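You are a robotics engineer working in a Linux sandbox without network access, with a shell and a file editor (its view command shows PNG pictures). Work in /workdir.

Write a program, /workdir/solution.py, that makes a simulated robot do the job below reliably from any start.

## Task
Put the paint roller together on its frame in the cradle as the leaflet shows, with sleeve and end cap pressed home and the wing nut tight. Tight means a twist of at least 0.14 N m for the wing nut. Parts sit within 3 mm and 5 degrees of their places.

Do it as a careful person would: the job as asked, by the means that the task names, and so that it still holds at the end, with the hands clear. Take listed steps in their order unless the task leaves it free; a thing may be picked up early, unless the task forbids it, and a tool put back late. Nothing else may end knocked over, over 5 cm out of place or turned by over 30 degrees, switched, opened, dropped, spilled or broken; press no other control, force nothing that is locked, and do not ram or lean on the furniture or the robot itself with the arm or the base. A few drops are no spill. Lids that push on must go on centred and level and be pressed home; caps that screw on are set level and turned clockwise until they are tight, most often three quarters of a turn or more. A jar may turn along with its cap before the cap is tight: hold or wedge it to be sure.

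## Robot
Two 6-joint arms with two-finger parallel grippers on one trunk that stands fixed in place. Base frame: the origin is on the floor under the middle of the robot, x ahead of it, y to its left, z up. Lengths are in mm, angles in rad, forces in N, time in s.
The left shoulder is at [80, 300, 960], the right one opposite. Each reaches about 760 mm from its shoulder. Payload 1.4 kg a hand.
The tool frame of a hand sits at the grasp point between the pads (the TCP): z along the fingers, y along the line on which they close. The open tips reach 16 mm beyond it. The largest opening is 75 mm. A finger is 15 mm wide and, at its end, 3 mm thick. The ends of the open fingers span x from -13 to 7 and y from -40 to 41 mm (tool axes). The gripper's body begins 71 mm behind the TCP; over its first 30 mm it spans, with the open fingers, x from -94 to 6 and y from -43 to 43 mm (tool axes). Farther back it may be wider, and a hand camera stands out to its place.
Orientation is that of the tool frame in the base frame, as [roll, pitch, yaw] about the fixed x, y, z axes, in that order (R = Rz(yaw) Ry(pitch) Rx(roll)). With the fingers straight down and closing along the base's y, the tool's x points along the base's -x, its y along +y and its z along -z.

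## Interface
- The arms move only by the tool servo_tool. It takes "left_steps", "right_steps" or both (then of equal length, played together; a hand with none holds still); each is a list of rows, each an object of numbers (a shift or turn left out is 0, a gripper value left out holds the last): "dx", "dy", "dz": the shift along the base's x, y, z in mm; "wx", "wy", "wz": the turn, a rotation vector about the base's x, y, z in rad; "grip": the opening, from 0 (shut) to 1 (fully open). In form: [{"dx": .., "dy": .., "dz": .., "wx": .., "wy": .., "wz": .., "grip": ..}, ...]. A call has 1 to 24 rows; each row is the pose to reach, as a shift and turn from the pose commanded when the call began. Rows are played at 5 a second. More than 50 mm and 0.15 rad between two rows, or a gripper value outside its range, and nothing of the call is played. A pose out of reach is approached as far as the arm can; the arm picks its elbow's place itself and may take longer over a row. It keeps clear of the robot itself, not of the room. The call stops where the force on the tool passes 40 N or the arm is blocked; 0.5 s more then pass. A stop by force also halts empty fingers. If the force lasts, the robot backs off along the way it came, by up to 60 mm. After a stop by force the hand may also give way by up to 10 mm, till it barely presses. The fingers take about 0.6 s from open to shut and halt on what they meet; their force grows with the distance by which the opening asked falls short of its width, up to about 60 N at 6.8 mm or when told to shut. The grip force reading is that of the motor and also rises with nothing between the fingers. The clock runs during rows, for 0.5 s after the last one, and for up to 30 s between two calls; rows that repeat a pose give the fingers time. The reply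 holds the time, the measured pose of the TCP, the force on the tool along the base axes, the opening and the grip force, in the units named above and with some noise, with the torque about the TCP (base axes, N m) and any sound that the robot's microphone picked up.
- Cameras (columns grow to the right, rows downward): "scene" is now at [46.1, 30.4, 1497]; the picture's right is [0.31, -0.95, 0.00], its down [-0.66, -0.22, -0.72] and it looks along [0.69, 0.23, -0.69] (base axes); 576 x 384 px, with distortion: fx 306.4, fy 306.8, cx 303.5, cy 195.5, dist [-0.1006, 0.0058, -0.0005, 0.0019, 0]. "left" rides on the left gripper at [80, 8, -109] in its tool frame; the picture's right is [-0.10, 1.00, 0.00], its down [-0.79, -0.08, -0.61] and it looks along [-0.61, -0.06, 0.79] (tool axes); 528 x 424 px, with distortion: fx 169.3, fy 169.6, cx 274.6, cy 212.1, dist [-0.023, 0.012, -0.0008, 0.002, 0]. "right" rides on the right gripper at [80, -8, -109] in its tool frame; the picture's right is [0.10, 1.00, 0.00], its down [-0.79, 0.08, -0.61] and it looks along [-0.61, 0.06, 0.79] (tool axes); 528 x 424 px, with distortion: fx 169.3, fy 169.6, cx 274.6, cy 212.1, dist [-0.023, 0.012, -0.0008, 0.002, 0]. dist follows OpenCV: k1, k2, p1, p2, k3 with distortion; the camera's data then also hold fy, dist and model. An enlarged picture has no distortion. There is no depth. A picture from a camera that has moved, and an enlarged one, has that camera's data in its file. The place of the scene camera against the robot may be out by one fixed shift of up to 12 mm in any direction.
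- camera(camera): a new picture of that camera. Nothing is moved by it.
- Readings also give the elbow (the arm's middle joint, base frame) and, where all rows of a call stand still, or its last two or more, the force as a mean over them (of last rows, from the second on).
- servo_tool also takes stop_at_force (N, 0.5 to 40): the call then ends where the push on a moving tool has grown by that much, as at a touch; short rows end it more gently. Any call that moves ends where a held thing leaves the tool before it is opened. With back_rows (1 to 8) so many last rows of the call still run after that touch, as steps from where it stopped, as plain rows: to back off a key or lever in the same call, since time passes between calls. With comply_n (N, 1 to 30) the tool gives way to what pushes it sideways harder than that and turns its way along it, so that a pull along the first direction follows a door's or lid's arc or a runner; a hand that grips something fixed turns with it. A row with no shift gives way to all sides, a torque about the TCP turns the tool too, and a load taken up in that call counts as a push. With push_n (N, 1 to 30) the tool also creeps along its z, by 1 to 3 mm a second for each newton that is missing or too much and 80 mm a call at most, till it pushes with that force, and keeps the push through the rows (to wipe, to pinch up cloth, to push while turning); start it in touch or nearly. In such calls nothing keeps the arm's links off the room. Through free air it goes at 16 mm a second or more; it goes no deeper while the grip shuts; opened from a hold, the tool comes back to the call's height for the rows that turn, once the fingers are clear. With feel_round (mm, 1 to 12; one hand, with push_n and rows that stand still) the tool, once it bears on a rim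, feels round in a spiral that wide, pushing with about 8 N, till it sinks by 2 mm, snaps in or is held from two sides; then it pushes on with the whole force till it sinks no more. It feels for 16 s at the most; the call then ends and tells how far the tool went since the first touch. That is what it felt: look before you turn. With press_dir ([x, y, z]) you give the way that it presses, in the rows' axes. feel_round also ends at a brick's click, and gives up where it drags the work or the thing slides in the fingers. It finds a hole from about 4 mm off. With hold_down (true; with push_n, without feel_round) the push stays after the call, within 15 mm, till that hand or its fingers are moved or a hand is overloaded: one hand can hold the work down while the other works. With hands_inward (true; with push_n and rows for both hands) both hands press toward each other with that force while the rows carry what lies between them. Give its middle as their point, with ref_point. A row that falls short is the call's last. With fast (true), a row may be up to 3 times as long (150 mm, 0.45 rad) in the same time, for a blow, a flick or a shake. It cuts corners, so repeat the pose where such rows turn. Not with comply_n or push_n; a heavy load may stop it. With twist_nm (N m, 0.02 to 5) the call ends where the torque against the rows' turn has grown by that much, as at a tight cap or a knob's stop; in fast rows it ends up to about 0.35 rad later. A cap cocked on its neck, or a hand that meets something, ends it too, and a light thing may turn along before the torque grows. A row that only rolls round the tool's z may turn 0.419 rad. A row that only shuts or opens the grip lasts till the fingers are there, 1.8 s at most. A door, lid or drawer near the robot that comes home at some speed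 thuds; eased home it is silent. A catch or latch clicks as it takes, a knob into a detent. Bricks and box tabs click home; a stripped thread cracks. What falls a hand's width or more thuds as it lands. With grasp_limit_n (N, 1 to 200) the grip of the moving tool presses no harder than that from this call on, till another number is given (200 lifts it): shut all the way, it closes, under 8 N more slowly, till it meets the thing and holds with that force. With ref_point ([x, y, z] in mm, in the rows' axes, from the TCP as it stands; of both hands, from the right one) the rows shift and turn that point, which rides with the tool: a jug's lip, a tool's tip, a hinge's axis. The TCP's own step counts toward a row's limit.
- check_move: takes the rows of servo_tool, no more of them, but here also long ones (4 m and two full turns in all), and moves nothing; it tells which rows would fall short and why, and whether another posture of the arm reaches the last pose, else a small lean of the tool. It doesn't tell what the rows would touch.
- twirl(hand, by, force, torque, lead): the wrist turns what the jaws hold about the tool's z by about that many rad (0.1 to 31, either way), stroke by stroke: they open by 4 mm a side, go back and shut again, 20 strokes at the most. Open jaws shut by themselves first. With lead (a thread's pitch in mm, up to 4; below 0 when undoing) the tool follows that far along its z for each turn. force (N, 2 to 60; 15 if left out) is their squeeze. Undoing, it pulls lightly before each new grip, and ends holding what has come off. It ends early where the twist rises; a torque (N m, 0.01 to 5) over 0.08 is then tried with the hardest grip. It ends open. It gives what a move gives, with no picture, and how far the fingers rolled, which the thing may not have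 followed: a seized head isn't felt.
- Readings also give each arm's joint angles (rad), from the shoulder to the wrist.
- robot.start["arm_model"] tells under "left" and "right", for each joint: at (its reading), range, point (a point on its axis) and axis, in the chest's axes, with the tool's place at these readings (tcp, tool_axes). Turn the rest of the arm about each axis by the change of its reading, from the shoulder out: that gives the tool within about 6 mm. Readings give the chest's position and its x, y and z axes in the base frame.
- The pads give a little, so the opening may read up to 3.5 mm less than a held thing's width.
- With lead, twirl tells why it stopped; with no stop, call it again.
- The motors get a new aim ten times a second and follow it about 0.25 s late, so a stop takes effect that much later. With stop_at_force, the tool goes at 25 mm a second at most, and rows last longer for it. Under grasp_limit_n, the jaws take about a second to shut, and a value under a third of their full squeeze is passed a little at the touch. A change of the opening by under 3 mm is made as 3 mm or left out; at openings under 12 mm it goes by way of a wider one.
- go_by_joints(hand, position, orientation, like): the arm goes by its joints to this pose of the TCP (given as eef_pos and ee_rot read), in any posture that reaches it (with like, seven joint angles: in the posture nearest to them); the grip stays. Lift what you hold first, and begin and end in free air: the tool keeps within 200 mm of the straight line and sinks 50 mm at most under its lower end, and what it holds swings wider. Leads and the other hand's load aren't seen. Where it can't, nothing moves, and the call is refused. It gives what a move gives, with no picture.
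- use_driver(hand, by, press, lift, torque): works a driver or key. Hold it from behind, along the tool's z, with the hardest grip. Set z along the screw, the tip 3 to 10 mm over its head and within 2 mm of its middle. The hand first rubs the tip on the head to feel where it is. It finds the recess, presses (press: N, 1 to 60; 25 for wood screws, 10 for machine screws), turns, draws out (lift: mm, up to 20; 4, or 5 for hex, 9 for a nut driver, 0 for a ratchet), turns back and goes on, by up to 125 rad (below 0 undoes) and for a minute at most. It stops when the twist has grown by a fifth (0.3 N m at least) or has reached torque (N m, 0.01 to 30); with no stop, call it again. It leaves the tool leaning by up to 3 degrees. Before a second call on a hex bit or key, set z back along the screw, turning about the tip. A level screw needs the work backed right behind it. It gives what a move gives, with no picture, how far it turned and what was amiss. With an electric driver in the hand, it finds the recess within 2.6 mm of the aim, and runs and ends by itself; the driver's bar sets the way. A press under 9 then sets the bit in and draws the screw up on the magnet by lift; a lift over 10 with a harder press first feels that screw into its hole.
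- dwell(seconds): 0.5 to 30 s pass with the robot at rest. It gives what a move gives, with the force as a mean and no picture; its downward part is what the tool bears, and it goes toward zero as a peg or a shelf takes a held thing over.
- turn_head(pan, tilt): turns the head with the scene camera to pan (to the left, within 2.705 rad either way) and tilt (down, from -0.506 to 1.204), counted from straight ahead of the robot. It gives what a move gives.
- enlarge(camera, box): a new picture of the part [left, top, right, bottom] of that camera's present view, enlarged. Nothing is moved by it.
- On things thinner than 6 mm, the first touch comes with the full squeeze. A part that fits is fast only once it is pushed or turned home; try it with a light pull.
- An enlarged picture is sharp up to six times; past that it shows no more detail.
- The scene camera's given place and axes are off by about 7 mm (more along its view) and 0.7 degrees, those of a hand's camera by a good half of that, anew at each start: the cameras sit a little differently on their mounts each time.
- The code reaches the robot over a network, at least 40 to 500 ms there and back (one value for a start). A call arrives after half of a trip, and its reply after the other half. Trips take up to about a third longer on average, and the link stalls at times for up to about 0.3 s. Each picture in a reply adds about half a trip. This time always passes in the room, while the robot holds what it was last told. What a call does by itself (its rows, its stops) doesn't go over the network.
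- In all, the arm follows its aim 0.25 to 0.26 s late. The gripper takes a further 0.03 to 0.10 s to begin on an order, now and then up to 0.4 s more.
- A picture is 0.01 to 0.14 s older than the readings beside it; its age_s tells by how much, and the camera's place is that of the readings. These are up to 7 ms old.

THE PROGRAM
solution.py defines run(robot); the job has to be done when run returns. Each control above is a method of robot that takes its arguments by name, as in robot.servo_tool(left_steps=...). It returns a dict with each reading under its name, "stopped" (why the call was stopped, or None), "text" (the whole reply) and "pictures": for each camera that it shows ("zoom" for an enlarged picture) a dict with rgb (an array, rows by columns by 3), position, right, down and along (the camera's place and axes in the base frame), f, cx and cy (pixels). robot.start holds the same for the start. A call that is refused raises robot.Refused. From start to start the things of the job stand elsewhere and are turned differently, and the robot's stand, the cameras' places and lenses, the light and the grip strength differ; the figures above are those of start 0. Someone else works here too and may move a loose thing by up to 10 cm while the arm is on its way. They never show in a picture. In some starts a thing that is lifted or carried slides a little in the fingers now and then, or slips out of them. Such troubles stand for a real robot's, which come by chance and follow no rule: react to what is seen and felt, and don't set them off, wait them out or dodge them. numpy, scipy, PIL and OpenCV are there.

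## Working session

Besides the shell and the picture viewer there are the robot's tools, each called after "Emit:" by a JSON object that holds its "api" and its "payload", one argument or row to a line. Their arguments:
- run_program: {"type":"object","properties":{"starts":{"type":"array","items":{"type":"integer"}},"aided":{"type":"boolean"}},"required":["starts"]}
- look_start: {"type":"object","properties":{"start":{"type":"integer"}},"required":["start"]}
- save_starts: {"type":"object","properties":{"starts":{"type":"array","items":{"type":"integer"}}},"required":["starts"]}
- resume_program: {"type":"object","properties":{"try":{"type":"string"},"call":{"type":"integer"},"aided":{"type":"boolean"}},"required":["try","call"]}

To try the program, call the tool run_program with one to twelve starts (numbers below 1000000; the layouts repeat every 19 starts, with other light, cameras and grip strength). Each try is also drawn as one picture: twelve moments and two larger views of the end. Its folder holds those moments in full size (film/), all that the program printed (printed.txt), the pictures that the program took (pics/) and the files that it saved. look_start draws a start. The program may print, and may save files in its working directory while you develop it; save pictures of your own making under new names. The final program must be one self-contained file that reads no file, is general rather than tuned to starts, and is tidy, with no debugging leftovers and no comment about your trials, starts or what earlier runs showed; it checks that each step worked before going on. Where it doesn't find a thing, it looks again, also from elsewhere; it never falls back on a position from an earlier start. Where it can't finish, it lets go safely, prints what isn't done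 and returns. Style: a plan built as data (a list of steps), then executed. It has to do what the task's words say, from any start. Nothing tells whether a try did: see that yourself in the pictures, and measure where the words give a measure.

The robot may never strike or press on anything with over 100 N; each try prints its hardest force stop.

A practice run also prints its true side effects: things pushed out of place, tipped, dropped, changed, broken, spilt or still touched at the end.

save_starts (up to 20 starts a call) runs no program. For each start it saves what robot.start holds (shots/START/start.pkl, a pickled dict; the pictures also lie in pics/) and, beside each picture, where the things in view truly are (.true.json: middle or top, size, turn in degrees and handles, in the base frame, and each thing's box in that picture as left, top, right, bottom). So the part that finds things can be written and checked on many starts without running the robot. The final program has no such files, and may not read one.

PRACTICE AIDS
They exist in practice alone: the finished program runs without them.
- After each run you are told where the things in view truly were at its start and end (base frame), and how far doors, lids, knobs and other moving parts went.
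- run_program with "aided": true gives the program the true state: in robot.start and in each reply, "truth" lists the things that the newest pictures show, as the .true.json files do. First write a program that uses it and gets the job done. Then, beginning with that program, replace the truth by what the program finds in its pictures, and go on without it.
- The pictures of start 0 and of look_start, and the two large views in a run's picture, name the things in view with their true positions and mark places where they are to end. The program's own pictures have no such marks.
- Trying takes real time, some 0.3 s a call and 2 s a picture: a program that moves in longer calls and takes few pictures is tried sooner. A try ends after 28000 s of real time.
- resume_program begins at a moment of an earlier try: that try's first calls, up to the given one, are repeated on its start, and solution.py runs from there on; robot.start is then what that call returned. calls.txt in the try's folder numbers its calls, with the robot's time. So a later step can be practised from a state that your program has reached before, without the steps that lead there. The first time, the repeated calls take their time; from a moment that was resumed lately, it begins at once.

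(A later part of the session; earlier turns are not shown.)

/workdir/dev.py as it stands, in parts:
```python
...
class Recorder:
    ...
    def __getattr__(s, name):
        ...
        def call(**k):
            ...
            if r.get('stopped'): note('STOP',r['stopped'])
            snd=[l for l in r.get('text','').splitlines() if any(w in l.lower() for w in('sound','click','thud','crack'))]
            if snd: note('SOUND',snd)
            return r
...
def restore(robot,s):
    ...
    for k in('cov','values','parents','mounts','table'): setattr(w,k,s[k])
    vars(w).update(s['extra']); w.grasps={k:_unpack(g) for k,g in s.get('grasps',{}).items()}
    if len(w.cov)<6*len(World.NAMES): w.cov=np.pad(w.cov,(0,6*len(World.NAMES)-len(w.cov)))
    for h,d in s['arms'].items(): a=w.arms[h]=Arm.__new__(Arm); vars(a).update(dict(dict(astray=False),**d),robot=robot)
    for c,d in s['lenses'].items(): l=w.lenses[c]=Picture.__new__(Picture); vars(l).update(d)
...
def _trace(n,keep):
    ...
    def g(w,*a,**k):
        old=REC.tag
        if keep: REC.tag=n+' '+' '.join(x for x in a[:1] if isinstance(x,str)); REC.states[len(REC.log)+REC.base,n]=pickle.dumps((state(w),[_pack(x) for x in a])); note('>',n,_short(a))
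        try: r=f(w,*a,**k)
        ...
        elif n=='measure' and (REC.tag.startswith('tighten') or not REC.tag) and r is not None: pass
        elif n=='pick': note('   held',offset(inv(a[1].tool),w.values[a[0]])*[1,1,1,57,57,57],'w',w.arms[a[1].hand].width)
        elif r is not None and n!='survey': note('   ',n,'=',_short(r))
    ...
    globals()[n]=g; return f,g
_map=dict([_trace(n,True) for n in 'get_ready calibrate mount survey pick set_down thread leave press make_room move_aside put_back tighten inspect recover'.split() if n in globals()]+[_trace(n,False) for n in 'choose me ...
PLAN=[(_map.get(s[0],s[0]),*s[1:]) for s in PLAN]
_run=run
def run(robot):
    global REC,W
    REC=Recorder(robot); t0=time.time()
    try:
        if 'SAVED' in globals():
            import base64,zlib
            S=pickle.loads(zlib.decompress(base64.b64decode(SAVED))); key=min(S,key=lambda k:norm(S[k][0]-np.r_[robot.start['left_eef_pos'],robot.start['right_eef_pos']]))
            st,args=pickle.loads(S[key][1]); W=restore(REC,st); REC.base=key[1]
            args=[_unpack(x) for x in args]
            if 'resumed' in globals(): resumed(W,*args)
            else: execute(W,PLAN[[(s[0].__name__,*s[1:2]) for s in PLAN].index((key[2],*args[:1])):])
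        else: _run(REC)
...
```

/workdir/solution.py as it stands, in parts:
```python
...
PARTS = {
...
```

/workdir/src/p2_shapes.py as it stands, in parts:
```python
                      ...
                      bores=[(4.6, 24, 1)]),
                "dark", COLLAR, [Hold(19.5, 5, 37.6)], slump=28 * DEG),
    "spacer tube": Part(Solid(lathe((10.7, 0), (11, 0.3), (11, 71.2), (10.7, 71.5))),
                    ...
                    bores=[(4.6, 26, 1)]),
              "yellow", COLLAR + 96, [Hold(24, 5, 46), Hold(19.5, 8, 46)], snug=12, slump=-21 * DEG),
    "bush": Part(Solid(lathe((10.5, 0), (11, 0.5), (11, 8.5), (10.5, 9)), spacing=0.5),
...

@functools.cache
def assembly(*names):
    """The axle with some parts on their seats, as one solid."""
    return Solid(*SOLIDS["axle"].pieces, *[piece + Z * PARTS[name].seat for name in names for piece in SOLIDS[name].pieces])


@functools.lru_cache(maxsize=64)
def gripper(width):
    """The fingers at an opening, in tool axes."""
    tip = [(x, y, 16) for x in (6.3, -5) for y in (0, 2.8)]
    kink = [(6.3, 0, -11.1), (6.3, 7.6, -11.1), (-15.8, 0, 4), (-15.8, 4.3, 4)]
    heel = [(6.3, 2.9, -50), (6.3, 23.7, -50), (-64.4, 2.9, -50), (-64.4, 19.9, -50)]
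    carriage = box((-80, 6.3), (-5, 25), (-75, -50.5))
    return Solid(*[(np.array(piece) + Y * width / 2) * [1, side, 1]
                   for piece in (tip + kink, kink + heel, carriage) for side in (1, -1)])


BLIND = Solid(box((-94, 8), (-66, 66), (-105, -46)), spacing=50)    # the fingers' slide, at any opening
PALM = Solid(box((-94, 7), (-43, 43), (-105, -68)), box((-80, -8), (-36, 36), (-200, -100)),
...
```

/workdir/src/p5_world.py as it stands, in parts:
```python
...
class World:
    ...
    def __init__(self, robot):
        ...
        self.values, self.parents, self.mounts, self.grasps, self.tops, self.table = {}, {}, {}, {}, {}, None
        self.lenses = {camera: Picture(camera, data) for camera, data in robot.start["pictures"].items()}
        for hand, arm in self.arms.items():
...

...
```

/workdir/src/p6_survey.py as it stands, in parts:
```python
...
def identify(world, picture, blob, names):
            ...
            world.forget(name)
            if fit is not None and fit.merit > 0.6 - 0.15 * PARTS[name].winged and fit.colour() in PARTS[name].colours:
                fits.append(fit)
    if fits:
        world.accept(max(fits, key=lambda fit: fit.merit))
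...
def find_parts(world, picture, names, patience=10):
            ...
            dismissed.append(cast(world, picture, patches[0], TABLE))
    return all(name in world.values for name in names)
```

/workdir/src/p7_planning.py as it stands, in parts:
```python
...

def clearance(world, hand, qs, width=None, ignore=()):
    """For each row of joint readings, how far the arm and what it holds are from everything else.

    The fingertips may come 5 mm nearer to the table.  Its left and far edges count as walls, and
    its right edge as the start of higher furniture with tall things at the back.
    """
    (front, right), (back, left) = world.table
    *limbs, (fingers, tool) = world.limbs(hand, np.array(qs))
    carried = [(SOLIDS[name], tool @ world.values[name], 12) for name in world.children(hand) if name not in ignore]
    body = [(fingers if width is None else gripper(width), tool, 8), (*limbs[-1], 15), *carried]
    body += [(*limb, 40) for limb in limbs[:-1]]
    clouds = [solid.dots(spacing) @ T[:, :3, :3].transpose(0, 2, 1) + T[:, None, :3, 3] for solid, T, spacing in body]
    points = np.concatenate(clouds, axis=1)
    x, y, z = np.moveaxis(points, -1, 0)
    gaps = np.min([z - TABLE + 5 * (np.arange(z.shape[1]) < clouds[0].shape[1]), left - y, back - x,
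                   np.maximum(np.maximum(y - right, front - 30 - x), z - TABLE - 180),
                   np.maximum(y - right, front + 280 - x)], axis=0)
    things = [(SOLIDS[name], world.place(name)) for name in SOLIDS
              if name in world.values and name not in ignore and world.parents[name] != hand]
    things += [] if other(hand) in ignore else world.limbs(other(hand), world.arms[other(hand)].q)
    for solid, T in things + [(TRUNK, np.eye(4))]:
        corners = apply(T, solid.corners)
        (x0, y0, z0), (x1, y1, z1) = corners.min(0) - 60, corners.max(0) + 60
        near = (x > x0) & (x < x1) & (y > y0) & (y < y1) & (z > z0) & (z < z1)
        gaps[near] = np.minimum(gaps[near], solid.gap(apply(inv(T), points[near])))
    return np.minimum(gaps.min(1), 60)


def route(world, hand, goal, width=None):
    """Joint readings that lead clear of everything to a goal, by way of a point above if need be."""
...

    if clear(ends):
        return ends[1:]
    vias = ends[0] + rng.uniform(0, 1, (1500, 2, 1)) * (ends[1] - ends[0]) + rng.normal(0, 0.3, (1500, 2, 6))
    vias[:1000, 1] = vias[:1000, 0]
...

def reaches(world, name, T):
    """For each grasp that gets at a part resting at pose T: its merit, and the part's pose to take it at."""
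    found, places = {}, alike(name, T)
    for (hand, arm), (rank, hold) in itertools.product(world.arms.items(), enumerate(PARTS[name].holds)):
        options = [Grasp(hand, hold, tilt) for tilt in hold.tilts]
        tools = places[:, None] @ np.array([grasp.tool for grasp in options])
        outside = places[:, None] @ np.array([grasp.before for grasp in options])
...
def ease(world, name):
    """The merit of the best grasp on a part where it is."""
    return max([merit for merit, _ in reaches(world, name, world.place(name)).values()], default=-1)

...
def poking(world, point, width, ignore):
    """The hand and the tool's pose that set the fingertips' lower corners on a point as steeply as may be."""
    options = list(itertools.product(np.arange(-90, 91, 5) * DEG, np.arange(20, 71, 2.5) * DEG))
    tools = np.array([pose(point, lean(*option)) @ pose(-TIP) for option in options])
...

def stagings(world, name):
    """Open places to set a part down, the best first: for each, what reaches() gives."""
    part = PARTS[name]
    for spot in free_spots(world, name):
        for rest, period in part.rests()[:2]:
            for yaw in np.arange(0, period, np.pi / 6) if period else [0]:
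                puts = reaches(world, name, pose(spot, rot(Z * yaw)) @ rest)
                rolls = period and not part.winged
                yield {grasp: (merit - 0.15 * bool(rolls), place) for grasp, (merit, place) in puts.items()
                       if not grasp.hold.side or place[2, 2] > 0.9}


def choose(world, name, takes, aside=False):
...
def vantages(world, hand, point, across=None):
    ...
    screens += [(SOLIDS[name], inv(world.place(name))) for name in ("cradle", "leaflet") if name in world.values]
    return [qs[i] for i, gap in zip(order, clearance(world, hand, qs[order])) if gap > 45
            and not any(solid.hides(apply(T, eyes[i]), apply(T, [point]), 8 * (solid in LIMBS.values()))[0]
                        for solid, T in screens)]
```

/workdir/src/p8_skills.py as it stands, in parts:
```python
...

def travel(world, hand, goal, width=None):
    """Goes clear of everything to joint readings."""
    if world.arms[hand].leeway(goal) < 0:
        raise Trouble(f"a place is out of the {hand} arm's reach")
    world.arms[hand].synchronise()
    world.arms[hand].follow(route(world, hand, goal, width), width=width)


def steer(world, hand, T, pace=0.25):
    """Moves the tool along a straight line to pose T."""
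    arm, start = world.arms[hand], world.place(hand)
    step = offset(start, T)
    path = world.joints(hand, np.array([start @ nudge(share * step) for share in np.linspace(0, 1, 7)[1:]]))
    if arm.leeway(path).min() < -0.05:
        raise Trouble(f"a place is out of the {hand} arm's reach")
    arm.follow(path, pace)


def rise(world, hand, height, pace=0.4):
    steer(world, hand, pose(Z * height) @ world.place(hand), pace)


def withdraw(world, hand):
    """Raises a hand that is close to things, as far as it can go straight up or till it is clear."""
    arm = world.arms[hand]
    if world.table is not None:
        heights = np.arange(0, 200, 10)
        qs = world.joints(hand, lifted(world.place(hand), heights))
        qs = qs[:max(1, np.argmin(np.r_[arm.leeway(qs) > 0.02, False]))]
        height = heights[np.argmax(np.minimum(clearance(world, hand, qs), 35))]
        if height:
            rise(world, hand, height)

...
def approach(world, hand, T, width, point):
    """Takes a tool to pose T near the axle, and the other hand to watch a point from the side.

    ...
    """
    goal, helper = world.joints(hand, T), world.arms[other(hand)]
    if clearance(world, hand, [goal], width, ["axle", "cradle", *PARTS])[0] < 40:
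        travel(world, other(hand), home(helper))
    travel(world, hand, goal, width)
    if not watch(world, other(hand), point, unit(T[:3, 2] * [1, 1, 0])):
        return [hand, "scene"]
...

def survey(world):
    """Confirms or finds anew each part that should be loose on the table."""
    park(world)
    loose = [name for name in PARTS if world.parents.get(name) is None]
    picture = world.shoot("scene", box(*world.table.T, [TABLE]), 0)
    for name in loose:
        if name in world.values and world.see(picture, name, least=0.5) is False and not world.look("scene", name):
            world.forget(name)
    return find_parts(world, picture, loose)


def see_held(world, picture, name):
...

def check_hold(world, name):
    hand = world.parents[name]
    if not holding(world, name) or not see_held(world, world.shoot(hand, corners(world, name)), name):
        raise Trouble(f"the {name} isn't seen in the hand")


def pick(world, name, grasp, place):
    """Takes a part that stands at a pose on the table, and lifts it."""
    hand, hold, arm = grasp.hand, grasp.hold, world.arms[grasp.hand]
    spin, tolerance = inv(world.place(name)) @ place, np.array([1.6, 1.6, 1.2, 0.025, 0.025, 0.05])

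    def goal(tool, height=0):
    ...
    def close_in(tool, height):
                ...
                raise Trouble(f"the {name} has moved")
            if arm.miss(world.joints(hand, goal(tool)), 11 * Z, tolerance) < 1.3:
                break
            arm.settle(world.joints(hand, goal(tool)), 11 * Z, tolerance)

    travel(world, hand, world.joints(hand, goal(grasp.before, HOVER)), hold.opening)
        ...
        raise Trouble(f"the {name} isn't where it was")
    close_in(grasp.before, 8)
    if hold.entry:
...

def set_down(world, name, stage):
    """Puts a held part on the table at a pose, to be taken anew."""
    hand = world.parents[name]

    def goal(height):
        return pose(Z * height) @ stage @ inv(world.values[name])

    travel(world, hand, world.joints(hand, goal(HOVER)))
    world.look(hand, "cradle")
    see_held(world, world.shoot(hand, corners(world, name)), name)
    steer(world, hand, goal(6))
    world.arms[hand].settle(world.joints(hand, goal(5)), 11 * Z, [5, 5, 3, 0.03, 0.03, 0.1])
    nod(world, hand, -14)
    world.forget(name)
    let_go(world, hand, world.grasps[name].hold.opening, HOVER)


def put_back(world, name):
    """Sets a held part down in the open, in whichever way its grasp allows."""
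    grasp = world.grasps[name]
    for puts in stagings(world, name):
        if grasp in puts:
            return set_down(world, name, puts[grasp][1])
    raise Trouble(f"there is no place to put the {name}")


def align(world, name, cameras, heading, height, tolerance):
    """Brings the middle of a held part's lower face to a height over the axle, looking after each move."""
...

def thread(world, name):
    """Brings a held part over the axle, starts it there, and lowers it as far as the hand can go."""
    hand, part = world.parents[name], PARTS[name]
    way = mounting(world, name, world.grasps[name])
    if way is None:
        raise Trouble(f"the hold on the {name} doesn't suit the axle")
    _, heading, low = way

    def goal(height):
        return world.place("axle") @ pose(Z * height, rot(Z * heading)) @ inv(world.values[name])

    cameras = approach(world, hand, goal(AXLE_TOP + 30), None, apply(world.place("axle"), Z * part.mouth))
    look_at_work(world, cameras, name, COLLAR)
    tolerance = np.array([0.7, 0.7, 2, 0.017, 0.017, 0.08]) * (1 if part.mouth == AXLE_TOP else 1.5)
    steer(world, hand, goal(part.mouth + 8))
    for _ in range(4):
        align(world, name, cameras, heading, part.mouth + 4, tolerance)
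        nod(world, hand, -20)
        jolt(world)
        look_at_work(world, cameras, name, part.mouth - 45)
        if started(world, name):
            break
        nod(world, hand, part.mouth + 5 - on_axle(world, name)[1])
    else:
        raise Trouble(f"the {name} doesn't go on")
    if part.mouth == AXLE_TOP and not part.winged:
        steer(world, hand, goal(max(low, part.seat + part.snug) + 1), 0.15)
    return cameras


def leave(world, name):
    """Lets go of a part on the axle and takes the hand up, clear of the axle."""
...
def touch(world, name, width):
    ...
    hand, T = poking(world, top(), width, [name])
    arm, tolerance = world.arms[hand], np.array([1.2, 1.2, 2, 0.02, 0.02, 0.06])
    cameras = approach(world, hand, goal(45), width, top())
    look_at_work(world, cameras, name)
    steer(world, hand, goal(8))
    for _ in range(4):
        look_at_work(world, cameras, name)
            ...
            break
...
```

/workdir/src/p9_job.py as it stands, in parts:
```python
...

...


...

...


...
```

```bash
cd /workdir; cat > e2.py <<'E'
from ed import *
sub('p2','[Hold(19.5, 5, 37.6)], slump','[Hold(19.5, 5, 37.6), Hold(3, 5, 50)], slump')
sub('p2','[Hold(24, 5, 46), Hold(19.5, 8, 46)]','[Hold(24, 5, 46), Hold(4, 5, 37.5)]')
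fn('p7','clearance','''
def clearance(world, hand, qs, width=None, ignore=()):
    """For each row of joint readings, how far the arm and what it holds are from everything else.

    The fingertips may come 5 mm nearer to the table, and the roughly known limbs keep a margin.  The table's
    left and far edges count as walls, and its right edge as the start of higher furniture with tall things at the back.
    """
    (front, right), (back, left) = world.table
    *limbs, (fingers, tool) = world.limbs(hand, np.array(qs))
    body = [(fingers if width is None else gripper(width), tool, 8, 0), (*limbs[-1], 15, 3)]
    body += [(SOLIDS[name], tool @ world.values[name], 12, 0) for name in world.children(hand) if name not in ignore]
    body += [(*limb, 30, 12) for limb in limbs[:-1]]
    clouds = [solid.dots(spacing) @ T[:, :3, :3].transpose(0, 2, 1) + T[:, None, :3, 3] for solid, T, spacing, _ in body]
    margins = np.repeat([margin for *_, margin in body], [cloud.shape[1] for cloud in clouds])
    points = np.concatenate(clouds, axis=1)
    x, y, z = np.moveaxis(points, -1, 0)
    gaps = np.min([z - TABLE + 5 * (np.arange(z.shape[1]) < clouds[0].shape[1]), left - y, back - x,
                   np.maximum(np.maximum(y - right, front - 30 - x), z - TABLE - 180),
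                   np.maximum(y - right, front + 280 - x)], axis=0)
    things = [(SOLIDS[name], world.place(name)) for name in SOLIDS
              if name in world.values and name not in ignore and world.parents[name] != hand]
    things += [] if other(hand) in ignore else world.limbs(other(hand), world.arms[other(hand)].q)
    for solid, T in things + [(TRUNK, np.eye(4))]:
        corners = apply(T, solid.corners)
        (x0, y0, z0), (x1, y1, z1) = corners.min(0) - 60, corners.max(0) + 60
        near = (x > x0) & (x < x1) & (y > y0) & (y < y1) & (z > z0) & (z < z1)
        gaps[near] = np.minimum(gaps[near], solid.gap(apply(inv(T), points[near])))
    return np.minimum((gaps - margins).min(1), 48)
''')
sub('p7','''    if clear(ends):
        return ends[1:]
''','''    if slack[1] < -3:
        raise Trouble(f"there is no room for the {hand} arm")
    if clear(ends):
        return ends[1:]
''')
fn('p7','alike','''
@functools.cache
def grasps_at(name, hand, hold):
    """The grasps at a hold, but for those in which the closing fingers would meet the part elsewhere."""
    options, fingers = [Grasp(hand, hold, tilt) for tilt in hold.tilts], gripper(hold.width).dots(4)
    return [grasp for grasp in options if not hold.plain or SOLIDS[name].gap(apply(grasp.tool, fingers)).min() > -1]


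def reversed_(name, T):
    """Poses of a part with its ends exchanged."""
    return T @ pose(Z * PARTS[name].height) @ FLIP


def alike(world, name, T):
    """The poses in which a part is the same as at pose T, for all that is known."""
    spun = T @ hinge(2, np.arange(0, 360, 180 if PARTS[name].winged else 10) * DEG)
    return np.concatenate([spun, reversed_(name, spun)]) if PARTS[name].reversible and name not in world.tops else spun
''')
sub('p7','''def reaches(world, name, T):
    """For each grasp that gets at a part resting at pose T: its merit, and the part's pose to take it at."""
    found, places = {}, alike(name, T)
''','''def reaches(world, name, T=None):
    """For each grasp that gets at a part, where it is or at pose T: its merit, and the part's pose to take it at."""
    if T is None:
        T = world.place(name)
        T = reversed_(name, T) if T[:3, 2] @ world.tops.get(name, T[:3, 2]) < 0 else T
    found, places = {}, alike(world, name, T)
''')
sub('p7','options = [Grasp(hand, hold, tilt) for tilt in hold.tilts]\n        tools','options = grasps_at(name, hand, hold)\n        tools')
sub('p7','reaches(world, name, world.place(name)).values()','reaches(world, name).values()')
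fn('p7','mounting','''
def mounting(world, name, grasp, onto="axle"):
    """How a grasp puts a part on the axle or in the sleeve: the merit, the heading, and the lowest height it gets to."""
    if not grasp.hold.plain or not 20 * DEG < grasp.tilt < 120 * DEG:
        return -np.inf, None, None
    part, arm = PARTS[name], world.arms[grasp.hand]
    top = SOLIDS[onto].corners[:, 2].max()
    seat = part.seat if onto == "axle" else top - 6
    headings = np.arange(-180, 180, 5) * DEG
    heights = np.r_[seat + np.array([0, 3, 7, 12, 18, 26, 36]), top, top + 30]
    qs = world.joints(grasp.hand, world.place(onto) @ hinge(2, headings)[:, None] @ lifted(grasp.tool, heights))
    leeway = arm.leeway(qs).min(1)
    merits = np.minimum(leeway, 0.2) - 0.1 * np.abs(qs[:, -1, 4:]).sum(1)
    best = -np.inf, None, None
    for i in sorted(np.flatnonzero(leeway > 0.05), key=lambda i: -merits[i])[:9:2]:
        gaps = clearance(world, grasp.hand, qs[i], part.width + 14, (name, *HANDS))
        free = np.minimum.accumulate(gaps[::-1])[::-1] > 2.5
        if free[:7].any():
            low = heights[np.argmax(free)]
            merit = merits[i] - 0.004 * (low - seat) - 0.03 * part.holds.index(grasp.hold)
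            best = (merit, headings[i], low) if merit > best[0] else best
    return best
''')
sub('p7','''    options = list(itertools.product(np.arange(-90, 91, 5) * DEG, np.arange(20, 71, 2.5) * DEG))''','''    options = list(itertools.product(np.arange(-90, 91, 5) * DEG, np.arange(20, 81, 2.5) * DEG))''')
fn('p7','stagings','''
def stagings(world, name):
    """Open places to set a part down, upright or lying, the best first: for each, what reaches() gives."""
    part = PARTS[name]
    (upright, half), (lying, period) = part.rests()[:2]
    rests = [(upright, yaw) for yaw in np.arange(0, half + 0.01, 30 * DEG)]
    rests += [(lying, yaw) for yaw in np.arange(0, 2 * np.pi if name in world.tops else period, 30 * DEG)]
    for spot, (rest, yaw) in itertools.product(free_spots(world, name), rests):
        puts, rolls = reaches(world, name, pose(spot, rot(Z * yaw)) @ rest), rest is lying and not part.winged
        yield {grasp: (merit - 0.15 * rolls, place) for grasp, (merit, place) in puts.items()
               if not grasp.hold.side or place[2, 2] > 0.9}
''')
fn('p7','choose','''
def choose(world, name, fitness=None, aside=False):
    """The best grasp on a part for a use, which is mounting it unless a fitness of grasps is given.

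    Gives the grasp, the part's pose to take it at, and a pose to set it down at if it goes aside or needs a new hold.
    """
    takes = reaches(world, name)
    fitness = functools.cache(fitness or (lambda grasp: mounting(world, name, grasp)[0]))
    plans = [] if aside else [(merit + fitness(grasp), grasp, None) for grasp, (merit, _) in takes.items()]
    enough = min(0.45, max([merit for merit, _ in takes.values()], default=-np.inf) + 0.1)
    places = stagings(world, name)
    while max([plan[0] for plan in plans], default=-np.inf) < enough and (puts := next(places, None)) is not None:
        if puts.keys() & takes.keys():
            onward = max(merit + fitness(grasp) for grasp, (merit, _) in puts.items())
        for grasp in puts.keys() & takes.keys():
            merit = min(puts[grasp][0], takes[grasp][0]) + 0.15
            plans.append((min(merit, onward) - 0.05 if onward > -np.inf else merit - 1, grasp, puts[grasp][1]))
    merit, grasp, stage = max(plans, key=lambda plan: plan[0], default=(-np.inf, None, None))
    if merit == -np.inf:
        raise Trouble(f"no hand can get at the {name}")
    return grasp, takes[grasp][1], stage
''')
sub('p7','if gap > 45\n','if gap > 38\n')

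# ---- skills
fn('p8','travel','''
def travel(world, hand, goal, width=None):
    """Goes clear of everything to joint readings."""
    if not world.arms[hand].allows(goal):
        raise Trouble(f"a place is out of the {hand} arm's reach")
    world.arms[hand].synchronise()
    world.arms[hand].follow(route(world, hand, goal, width), width=width)
''')
fn('p8','steer','''
def steer(world, hand, T, pace=0.25):
    """Moves the tool along a straight line to pose T."""
    start = world.place(hand)
    step = offset(start, T)
    path = [start @ nudge(share * step) for share in np.linspace(0, 1, 7)[1:]]
    world.arms[hand].follow(world.joints(hand, np.array(path)), pace)


def settle(world, hand, T, point, tolerance, tries=12):
    """Jogs a point of the tool and its turn to within six tolerances of pose T.  Tells whether it had to."""
    arm = world.arms[hand]
    return arm.settle(arm.tool(arm.q) @ inv(world.place(hand)) @ T, point, np.array(tolerance), tries)


def headroom(world, hand, height):
    """Joint readings that take the tool straight up by a height, or as far as the arm can."""
    qs = world.joints(hand, lifted(world.place(hand), np.linspace(0, height, 11)[1:]))
    return qs[:np.argmin(np.r_[world.arms[hand].allows(qs), False])]
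''')
fn('p8','rise','''
def rise(world, hand, height, pace=0.4):
    qs = headroom(world, hand, height)
    if len(qs):
        world.arms[hand].follow(qs, pace)
''')
fn('p8','withdraw','''
def withdraw(world, hand):
    """Raises a hand that is close to things till it is clear."""
    arm = world.arms[hand]
    if world.table is not None:
        qs = np.vstack([arm.q, headroom(world, hand, 200)])
        best = np.argmax(np.minimum(clearance(world, hand, qs), 35))
        if best:
            arm.follow(qs[1:best + 1], 0.4)
''')
fn('p8','park','''
def park(world, hands=HANDS):
    """Takes hands out of the scene camera's view of the table, the nearer one first."""
    for hand in sorted(hands, key=lambda hand: world.place(hand)[0, 3]):
        arm = world.arms[hand]
        if norm(arm.q - home(arm)) > 0.1:
            travel(world, hand, home(arm))
''')
fn('p8','watch','''
def watch(world, hand, point, across=None):
    """Brings a hand's camera to a view of a point; tells whether there is one."""
    views = vantages(world, hand, point, across)
    if views:
        travel(world, hand, views[0], Arm.OPENING)
    return bool(views)
''')
sub('p8','''    """Takes a tool to pose T near the axle, and the other hand to watch a point from the side.''','''    """Takes a tool to pose T, and the other hand to watch a point from the side.''')
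sub('p8','''    goal, helper = world.joints(hand, T), world.arms[other(hand)]
    if clearance(world, hand, [goal], width, ["axle", "cradle", *PARTS])[0] < 40:
        travel(world, other(hand), home(helper))
    travel(world, hand, goal, width)
''','''    goal = world.joints(hand, T)
    if not clearance(world, hand, [goal], width, ["axle", "cradle", *PARTS])[0] > 35:
        park(world, [other(hand)])
    travel(world, hand, goal, width)
''')
fn('p8','survey','''
def survey(world):
    """Confirms or finds anew each part that should be loose."""
    park(world)
    loose = [name for name in PARTS if world.parents.get(name) in (None, SLEEVE)]
    picture = world.shoot("scene", box(*world.table.T, [TABLE]), 0)
    for name in loose:
        if name in world.values and world.see(picture, name, least=0.5) is False and not world.look("scene", name):
            world.forget(name)
    find_parts(world, picture, loose)
''')
fn('p8','check_hold','''
def check_hold(world, name):
    """Looks how a part sits in the fingers, and takes note if it has turned in them."""
    hand, hold = world.parents[name], world.grasps[name].hold
    if not holding(world, name) or not see_held(world, world.shoot(hand, corners(world, name)), name):
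        raise Trouble(f"the {name} isn't seen in the hand")
    world.grasps[name] = min(grasps_at(name, hand, hold), key=lambda grasp: norm(offset(inv(grasp.tool), world.values[name])[3:]))
''')
sub('p8','''    spin, tolerance = inv(world.place(name)) @ place, np.array([1.6, 1.6, 1.2, 0.025, 0.025, 0.05])
''','''    spin = inv(world.place(name)) @ place
''')
sub('p8','''            if arm.miss(world.joints(hand, goal(tool)), 11 * Z, tolerance) < 1.3:
                break
            arm.settle(world.joints(hand, goal(tool)), 11 * Z, tolerance)
''','''            if not settle(world, hand, goal(tool), 11 * Z, [1.4, 1.4, 1.2, 0.03, 0.03, 0.05]):
                break
''')
sub('p8','close_in(grasp.before, 8)','close_in(grasp.before, 9)')
fn('p8','set_down','''
def set_down(world, name, stage):
    """Puts a held part on the table at a pose, to be taken anew."""
    hand, opening = world.parents[name], world.grasps[name].hold.opening

    def goal(height):
        T = stage @ inv(world.values[name])
        return pose(Z * (height + max(TABLE - apply(T, gripper(opening).corners)[:, 2].min(), 0))) @ T

    park(world, [other(hand)])
    travel(world, hand, world.joints(hand, goal(HOVER)))
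    world.look(hand, "cradle")
    check_hold(world, name)
    steer(world, hand, goal(12))
    settle(world, hand, goal(4), 11 * Z, [5, 5, 2, 0.03, 0.03, 0.1])
    nod(world, hand, -14)
    if name in world.tops:
        world.tops[name] = stage[:3, 2]
    world.forget(name)
    let_go(world, hand, opening, HOVER)
''')
fn('p8','put_back','''
def put_back(world, name):
    """Sets a held part down in the open, in whichever way its grasp allows."""
    with contextlib.suppress(Trouble):
        check_hold(world, name)
    for puts in stagings(world, name):
        if world.grasps[name] in puts:
            return set_down(world, name, puts[world.grasps[name]][1])
    raise Trouble(f"there is no place to put the {name}")
''')
fn('p8','align','''
def poise(world, name, onto, heading, height):
    """The tool's pose that holds a part at a height over the foot of the axle or of the sleeve."""
    return world.place(onto) @ pose(Z * height, rot(Z * heading)) @ inv(world.values[name])


def align(world, name, look, goal, tolerance):
    """Jogs the middle of a held part's lower face to where the tool's pose goal() has it, looking after each move."""
    for _ in range(7):
        look()
        if not settle(world, world.parents[name], goal(), world.values[name][:3, 3], tolerance):
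            return
''')
fn('p8','thread','''
def thread(world, name):
    """Brings a held part over the axle, starts it there, and lowers it as far as the hand can go."""
    hand, part = world.parents[name], PARTS[name]
    _, heading, low = mounting(world, name, world.grasps[name])
    if heading is None:
        raise Trouble(f"the hold on the {name} doesn't suit the axle")
    goal = functools.partial(poise, world, name, "axle", heading)
    cameras = approach(world, hand, goal(AXLE_TOP + 30), None, apply(world.place("axle"), Z * part.mouth))
    look = functools.partial(look_at_work, world, cameras, name, part.mouth - 45)
    tolerance = np.array([0.6, 0.6, 2, 0.03, 0.03, 0.1]) * (1 if part.mouth == AXLE_TOP else 1.5)
    look_at_work(world, cameras, name, COLLAR)
    for _ in range(5):
        steer(world, hand, goal(part.mouth + 10))
        align(world, name, look, lambda: goal(part.mouth + 4), tolerance)
        nod(world, hand, -20)
        jolt(world)
        look()
        if started(world, name):
            break
        rise(world, hand, 26, 0.25)
        jolt(world)
        look()
    else:
        raise Trouble(f"the {name} doesn't go on")
    if part.mouth == AXLE_TOP and not part.winged:
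        steer(world, hand, goal(max(low, part.seat + part.snug) + 1), 0.15)
    return cameras
''')
sub('p8','''TABLE + AXLE_TOP + 45 - world.place(hand)[2, 3])
''','''max(TABLE + AXLE_TOP + 45 - world.place(hand)[2, 3], 20))


def try_cap(world):
    """Lets the held end cap drop into the standing sleeve; gives how far it then stays above its seat."""
    hand, top, seat = world.parents[CAP], PARTS[SLEEVE].height, PARTS[CAP].seat - PARTS[SLEEVE].seat
    heading = mounting(world, CAP, world.grasps[CAP], SLEEVE)[1]
    if heading is None:
        raise Trouble(f"the hold on the {CAP} doesn't suit the {SLEEVE}")
    goal = functools.partial(poise, world, CAP, SLEEVE, heading)
    cameras = approach(world, hand, goal(top + 30), None, apply(world.place(SLEEVE), Z * top))

    def look():
        for camera in cameras:
            picture = world.shoot(camera, np.vstack([corners(world, CAP), corners(world, SLEEVE)]))
            found = world.see(picture, SLEEVE)
            seen = see_held(world, picture, CAP) if world.parents[CAP] == hand else world.see(picture, CAP)
            if found is False or not seen and (camera == hand or world.parents[CAP] == SLEEVE):
                raise Trouble(f"the {CAP} and the {SLEEVE} aren't where they should be")

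    look()
    steer(world, hand, goal(top + 10))
    align(world, CAP, look, lambda: goal(top + 4), [1, 1, 2, 0.03, 0.03, 0.1])
    settle(world, hand, goal(top - 4), world.values[CAP][:3, 3], [1.5, 1.5, 2, 0.03, 0.03, 0.1])
    world.arms[hand].fingers(world.grasps[CAP].hold.opening, rows=3)
    world.loosen(SLEEVE, [2, 2, 0, 0.005, 0.005, 0])
    world.put(CAP, SLEEVE, pose(Z * (seat + 1)), [0.4, 0.4, 2, 0.015, 0.015, 0])
    look()
    look()
    rise(world, hand, 40)
    return world.values[CAP][2, 3] - seat
''')
fn('p8','measure','''
def measure(world, name, cameras, anywhere=False):
    """Finds a part at or near its seat, or anywhere on the axle; gives its height above its seat, or None."""
    part, seen = PARTS[name], False
    heights = np.arange(part.seat, AXLE_TOP + 5 if anywhere else part.seat + part.snug + 1, 6)
    guesses = [("axle", pose(Z * height, rot(Z * yaw)), [0.6, 0.6, 2.5, 0.02, 0.02, 0.15 * part.winged])
               for height in heights for yaw in np.arange(0, 180 if part.winged else 1, 15) * DEG]
    span = box(*[(-part.radius, part.radius)] * 2, (part.seat - 25, max(part.seat + part.height + 10, AXLE_TOP)))
    jolt(world)
    for camera in cameras:
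        picture = world.shoot(camera, apply(world.place("axle"), span))
        if see_stack(world, picture, name) is not False or not part.winged:
            seen = world.see(picture, name, [None] if seen else guesses, 0.6 if anywhere else 0.5) or seen
    return on_axle(world, name)[1] - part.seat if seen else None
''')
sub('p8','''    arm, tolerance = world.arms[hand], np.array([1.2, 1.2, 2, 0.02, 0.02, 0.06])
''','')
sub('p8','''    steer(world, hand, goal(8))
    for _ in range(4):
        look_at_work(world, cameras, name)
        if arm.miss(world.joints(hand, goal(4)), TIP, tolerance) < 1.3:
            break
        arm.settle(world.joints(hand, goal(4)), TIP, tolerance)
''','''    steer(world, hand, goal(10))
    for _ in range(4):
        look_at_work(world, cameras, name)
        if not settle(world, hand, goal(4), TIP, [1.2, 1.2, 2, 0.03, 0.03, 0.08]):
            break
''')
sub('p8','arm.settle(world.joints(hand, spanner(world, start, tilt)), 4 * Z,','settle(world, hand, spanner(world, start, tilt), 4 * Z,')

# ---- job
fn('p9','locate','''
def search(world, name):
    """Looks for a part from above with the hands' cameras."""
    for x, y in ((90, -80), (60, 150), (-130, 60), (-120, -220), (60, -280), (-80, 330)):
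        point = apply(world.place("axle"), (x, y, 0))
        for hand in sorted(HANDS, key=lambda hand: norm(world.arms[hand].base - point)):
            if watch(world, hand, point):
                picture = world.shoot(hand)
                world.see(picture, "cradle")
                find_parts(world, picture, [name], patience=4)
                park(world)
                if name in world.values:
                    return
    raise Trouble(f"the {name} isn't seen")


def locate(world, name):
    """Finds a part that isn't mounted: on the table, else on the axle, else where the scene camera can't see it."""
    survey(world)
    if name not in world.values and measure(world, name, ["scene"], anywhere=True) is None:
        search(world, name)
    if name in world.tops and abs(world.place(name)[:3, 2] @ world.tops[name]) < 0.7:
        del world.tops[name]
''')
fn('p9','move_aside','''
def move_aside(world, name):
    """Sets a part down in the open."""
    grasp, place, stage = choose(world, name, aside=True)
    pick(world, name, grasp, place)
    set_down(world, name, stage)
''')
fn('p9','fetch','''
def fetch(world, name, fitness=None):
    """Takes up a part with a hold that suits its use, after clearing its way or setting it down anew if need be."""
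    for _ in range(5):
        locate(world, name)
        if world.parents[name] == "axle":
            return
        if name == SLEEVE and name not in world.tops and fitness is None:
            find_top(world)
        elif not reaches(world, name):
            move_aside(world, in_the_way(world, name))
        else:
            grasp, place, stage = choose(world, name, fitness)
            pick(world, name, grasp, place)
            if stage is None:
                return
            set_down(world, name, stage)
    raise Trouble(f"no hold on the {name} suits its use")


def stand(world, name):
    """Has a part stand on end in the open."""
    for _ in range(3):
        locate(world, name)
        spots = free_spots(world, name)
        if world.place(name)[2, 2] > 0.9 and any(norm(world.place(name)[:3, 3] - spot) < 60 for spot in spots):
            return
        puts = reaches(world, name, pose(spots[0]))
        fetch(world, name, lambda grasp: puts[grasp][0] - 0.2 if grasp in puts else -np.inf)
        if world.grasps[name] not in puts:
            raise Trouble(f"the {name} has turned in the fingers")
        set_down(world, name, puts[world.grasps[name]][1])
    raise Trouble(f"the {name} doesn't stand")


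def find_top(world):
    """Finds the sleeve's top end, which alone has a catch for the end cap: laid in there, the cap stays a little proud."""
    if SLEEVE not in world.tops:
        stand(world, SLEEVE)
        fetch(world, CAP)
        proud = try_cap(world)
        if not -1 < proud < 2.5:
            raise Trouble(f"the {CAP} hasn't dropped into the {SLEEVE}")
        world.tops[SLEEVE] = Z if proud > 0.7 else -Z
    if world.parents.get(CAP) == SLEEVE:
        survey(world)
        move_aside(world, CAP)
''')
fn('p9','mount','''
def mount(world, name):
    """Puts a part on the axle."""
    part, cameras = PARTS[name], []
    world.hush()
    if world.parents.get(name) != "axle":
        fetch(world, name)
    if world.parents[name] in HANDS:
        cameras = thread(world, name)[1:]
        leave(world, name)
    elif on_axle(world, name)[1] > part.seat + part.snug + 3 and not part.winged:
        cameras = nudge_down(world, name)
    if measure(world, name, cameras + ["scene"]) is None or on_axle(world, name)[1] > part.seat + part.snug + 3:
        world.forget(name)
        raise Trouble(f"the {name} isn't down on the axle")
''')
fn('p9','press','''
def nudge_down(world, name):
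    """Pushes lightly on a part that has stuck on its way down the axle."""
    hand, cameras = touch(world, name, 2 * PARTS[name].radius - 8)
    world.arms[hand].push(-8 * Z, TIP)
    clear_axle(world, hand)
    return cameras


def press(world, name, width):
    """Presses a part with two fingertips, this far apart, harder each time till it has snapped and is seen to be down."""
    hand, cameras = touch(world, name, width)
    for force in (16, 21, 26, 31):
        world.arms[hand].push(-force * Z, TIP)
        height = measure(world, name, cameras[::-1])
        if height is None or height < 2.2 and world.heard("snap"):
            break
        nod(world, hand, TABLE + PARTS[name].seat + PARTS[name].height + height - apply(world.place(hand), TIP)[2] - 5)
    clear_axle(world, hand)
    height = measure(world, name, cameras + ["scene"])
    if height is None or height > 2.5:
        raise Trouble(f"the {name} isn't home")
    if not world.heard("snap"):
        world.doubts.append(f"the {name} is down, but wasn't heard to snap home")
''')
sub('p8','''    let_go(world, hand, part.width + 14, max(TABLE + AXLE_TOP + 45 - world.place(hand)[2, 3], 20))
''','''    world.arms[hand].fingers(world.grasps[name].hold.width + 14, rows=3)
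    clear_axle(world, hand)
''')
sub('p8','''def leave(world, name):''','''def clear_axle(world, hand):
    rise(world, hand, max(TABLE + AXLE_TOP + 45 - world.place(hand)[2, 3], 20))


def leave(world, name):''')
fn('p8','let_go','')
sub('p8','''    let_go(world, hand, opening, HOVER)
''','''    world.arms[hand].fingers(opening, rows=3)
    rise(world, hand, HOVER)
''')
sub('p9','''    travel(world, other(hand), home(world.arms[other(hand)]))
''','''    park(world, [other(hand)])
''')
sub('p9','''    for name in ("hub", SLEEVE, CAP, "bush", NUT):''','''    for name in (SLEEVE, CAP, "bush", NUT):''')
sub('p9','''            if not holding(world, name):
                world.forget(name)
''','''            if not holding(world, name):
                world.forget(name)
                world.tops.pop(name, None)
''')
sub('p9','''    (mount, SLEEVE),
''','''    (find_top,),
    (mount, SLEEVE),
''')
sub('p9','except (Trouble, world.robot.Refused) as trouble:','except mishaps as trouble:')
sub('p9','contextlib.suppress(Trouble, world.robot.Refused)','contextlib.suppress(*mishaps)')
sub('p9','''    for done, (step''','''    mishaps = Trouble, world.robot.Refused, np.linalg.LinAlgError
    for done, (step''')
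fn('p9','run','''
def run(robot):
    world = World(robot)
    undone = execute(world, PLAN)
    for step, *details in undone:
        print("Not done:", step.__name__, *details[:1])
    for doubt in world.doubts:
        print("Not sure:", doubt)
    if not undone and not world.doubts:
        print("The roller is assembled and its wing nut is tight.")
''')
sub('p5','''        self.lenses = {''','''        self.doubts = []
        self.lenses = {''')
sub('p6','''    return all(name in world.values for name in names)
''','')
sub('p6','''            if fit is not None and fit.merit > 0.6 - 0.15 * PARTS[name].winged and fit.colour() in PARTS[name].colours:
                fits.append(fit)
''','''            if fit is not None and fit.merit > 0.6 - 0.12 * PARTS[name].winged and fit.colour() in PARTS[name].colours:
                fits += [fit] * zoom.contains(zoom.project(apply(fit.outline.T, SOLIDS[name].corners))).all().item()
''')
E
python3 e2.py; python3 - <<'E'
from ed import *
sub('dev.py',"""            snd=[l for l in r.get('text','').splitlines() if any(w in l.lower() for w in('sound','click','thud','crack'))]
            if snd: note('SOUND',snd)""","""            if r.get('heard'): note('HEARD',r['heard'])""")
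sub('dev.py',"vars(w).update(s['extra']);","vars(w).update(dict(dict(tops={},doubts=[]),**s['extra']));")
sub('dev.py',"dict(dict(astray=False),**d)","dict(dict(astray=False,heard='',sign=np.array([-1,1,1,1,-1,-1.]) if h=='left' else np.ones(6),zero=np.array([0,0,-.2403,.24,1.5708*(1 if h=='left' else -1),0])),**d)")
sub('dev.py',"make_room move_aside","make_room find_top stand try_cap search nudge_down move_aside")
sub('dev.py',"pickle.dumps((state(w),[_pack(x) for x in a]))","pickle.dumps((state(w),[_pack(x) for x in a]))")
sub('dev.py',"        elif n=='pick':","        elif n=='try_cap': note('   PROUD',r,w.values[CAP][:3,3],w.values[CAP][:2,2]/DEG,'truth tilt',REC.truth.get('roller sleeve',{}).get('tilt'))\n        elif n=='pick':")
sub('t13.py',"tk=reaches(w,n,w.place(n)); g,S=choose(w,n,tk);","tk=reaches(w,n); g,_,S=choose(w,n);")
E
python3 build.py dev; nproc; for r in "range(0,5)" "range(5,10)" "range(10,15)" "range(15,19)"; do OMP_NUM_THREADS=1 python3 t13.py "$r" > /tmp/t13_$RANDOM.txt 2>&1 & done; wait; cat /tmp/t13_*.txt | sort -n; rm /tmp/t13_*
```

```text
2128 lines
2
0 [660.  93.]: hub l0 b52 m0.31 +0.20 drop0 2s | spac l0 b56 m0.55 +0.20 drop0 6s | slee l0 b136 m0.52 STAGE 180 6s | end  l0 b52 m0.42 +0.19 drop3 2s | bush l0 b48 m0.34 +0.04 drop3 17s | wing l4 b136 m0.10 STAGE 90 19s | 
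1 [610.  93.]: hub l0 b48 m0.55 +0.20 drop0 2s | spac l0 b48 m0.55 +0.20 drop0 4s | slee l0 b88 m0.54 +0.20 drop0 3s | end  l0 b48 m0.50 +0.19 drop3 1s | bush l0 b44 m0.39 +0.19 drop3 2s | wing r0 b88 m0.40 +0.20 drop0 2s | 
2 [560.  -7.]: hub r0 b48 m0.55 +0.20 drop0 3s | spac l0 b48 m0.53 +0.20 drop0 3s | slee l0 b88 m0.51 +0.20 drop0 4s | end  r0 b44 m0.55 +0.19 drop3 1s | bush r0 b40 m0.38 +0.20 drop0 1s | wing r0 b88 m0.40 +0.20 drop0 2s | 
3 [610.  93.]: hub l0 b48 m0.52 +0.20 drop0 2s | spac l0 b48 m0.55 +0.20 drop0 6s | slee l0 b-40 m0.46 STAGE 0 5s | end  l0 b44 m0.55 +0.19 drop3 1s | bush l0 b44 m0.38 +0.19 drop3 2s | wing l0 b-92 m0.42 STAGE 90 4s | 
4 [560. 143.]: hub l0 b48 m0.54 +0.19 drop0 2s | spac l0 b36 m0.55 +0.19 drop0 5s | slee l0 b84 m0.51 +0.19 drop0 7s | end  l0 b32 m0.55 +0.19 drop0 2s | bush l0 b28 m0.39 +0.19 drop0 3s | wing r0 b88 m0.38 +0.20 drop0 1s | 
5 [610. -57.]: hub l0 b8 m0.55 STAGE 0 3s | spac r0 b48 m0.55 +0.20 drop0 4s | slee l4 b60 m-0.17 STAGE 0 55s | end  r0 b48 m0.55 +0.18 drop3 2s | bush r0 b44 m0.38 +0.18 drop3 1s | wing r1 b100 m0.35 +0.10 drop0 2s | 
6 [560.  43.]: hub l0 b48 m0.52 +0.19 drop0 1s | spac r0 b52 m0.55 +0.20 drop0 7s | slee l0 b88 m0.53 +0.19 drop0 3s | end  r0 b48 m0.55 +0.19 drop3 2s | bush l0 b36 m0.39 +0.19 drop0 2s | wing l0 b-92 m0.40 STAGE 90 4s | 
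7 [610.  43.]: hub FAIL | spac l0 b52 m0.55 +0.20 drop0 3s | slee l0 b88 m0.50 +0.20 drop0 5s | end  l0 b48 m0.55 +0.19 drop3 2s | bush l0 b44 m0.38 +0.16 drop3 2s | wing r0 b104 m0.39 +0.17 drop0 1s | 
8 [560.  -7.]: hub r0 b48 m0.55 +0.20 drop0 3s | spac r0 b44 m0.55 +0.20 drop0 14s | slee l0 b88 m0.49 +0.20 drop0 5s | end  l0 b48 m0.54 +0.18 drop3 1s | bush r0 b40 m0.39 +0.20 drop0 2s | wing r0 b88 m0.37 +0.20 drop0 2s | 
9 [610. 143.]: hub l0 b48 m0.49 +0.17 drop7 1s | spac l0 b44 m0.55 +0.20 drop0 3s | slee l0 b88 m0.51 +0.20 drop0 3s | end  l0 b40 m0.55 +0.20 drop0 1s | bush l0 b40 m0.39 +0.20 drop0 1s | wing r0 b-68 m0.36 STAGE 90 3s | 
10 [610. 143.]: hub l0 b48 m0.55 +0.20 drop0 2s | spac l0 b44 m0.55 +0.20 drop0 9s | slee l0 b64 m0.25 +0.20 drop0 4s | end  l0 b40 m0.55 +0.20 drop0 3s | bush l0 b40 m0.39 +0.20 drop0 3s | wing l0 b-92 m0.40 STAGE 90 5s | 
11 [610.  93.]: hub l0 b48 m0.55 +0.20 drop0 2s | spac l0 b48 m0.55 +0.20 drop0 3s | slee l0 b88 m0.50 +0.20 drop0 6s | end  l0 b44 m0.55 +0.19 drop3 2s | bush l0 b44 m0.39 +0.19 drop3 3s | wing r0 b64 m0.21 +0.20 drop0 1s | 
12 [510.  93.]: hub l0 b48 m0.52 +0.20 drop0 2s | spac l0 b28 m0.55 +0.20 drop0 13s | slee l0 b80 m0.51 +0.20 drop0 7s | end  l0 b28 m0.55 +0.20 drop0 3s | bush FAIL | wing l0 b92 m0.40 +0.16 drop0 1s | 
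13 [510. -57.]: hub l0 b48 m0.55 +0.20 drop0 2s | spac l0 b44 m0.55 +0.20 drop0 3s | slee l0 b88 m0.54 +0.20 drop0 3s | end  l0 b40 m0.55 +0.20 drop0 2s | bush r0 b32 m0.39 +0.20 drop0 5s | wing r4 b116 m0.10 STAGE 90 24s | 
14 [560.  43.]: hub l0 b48 m0.55 +0.19 drop0 3s | spacer tube FAIL | slee l0 b-52 m0.52 STAGE 0 9s | end  l0 b40 m0.55 +0.19 drop0 1s | bush r0 b44 m0.38 +0.17 drop3 1s | wing r2 b128 m0.22 STAGE 90 3s | 
15 [610. -57.]: hub r0 b52 m0.26 +0.20 drop0 2s | spac r0 b48 m0.55 +0.20 drop0 8s | slee l0 b88 m0.51 +0.20 drop0 7s | end  r0 b48 m0.55 +0.18 drop3 3s | bush r0 b44 m0.38 +0.18 drop3 3s | wing l0 b-56 m0.33 STAGE 90 22s | 
16 [560.  -7.]: hub l0 b48 m0.55 +0.20 drop0 1s | spac r0 b44 m0.55 +0.20 drop0 15s | slee l0 b136 m0.53 STAGE 180 6s | end  r0 b44 m0.55 +0.19 drop3 2s | bush r0 b40 m0.38 +0.20 drop0 2s | wing r0 b-80 m0.28 STAGE 90 22s | 
17 [560.  -7.]: hub l0 b48 m0.55 +0.20 drop0 3s | spac l0 b48 m0.55 +0.20 drop0 11s | slee l0 b88 m0.54 +0.20 drop0 3s | end  r0 b44 m0.55 +0.19 drop3 2s | bush r0 b40 m0.39 +0.20 drop0 2s | wing r0 b128 m0.35 STAGE 90 4s | 
18 [560.  -7.]: hub r0 b48 m0.55 +0.20 drop0 3s | spac l0 b48 m0.55 +0.20 drop0 1s | slee l0 b88 m0.51 +0.20 drop0 4s | end  r0 b44 m0.55 +0.19 drop3 1s | bush r0 b40 m0.39 +0.20 drop0 1s | wing r0 b-100 m0.34 STAGE 90 5s | 
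```

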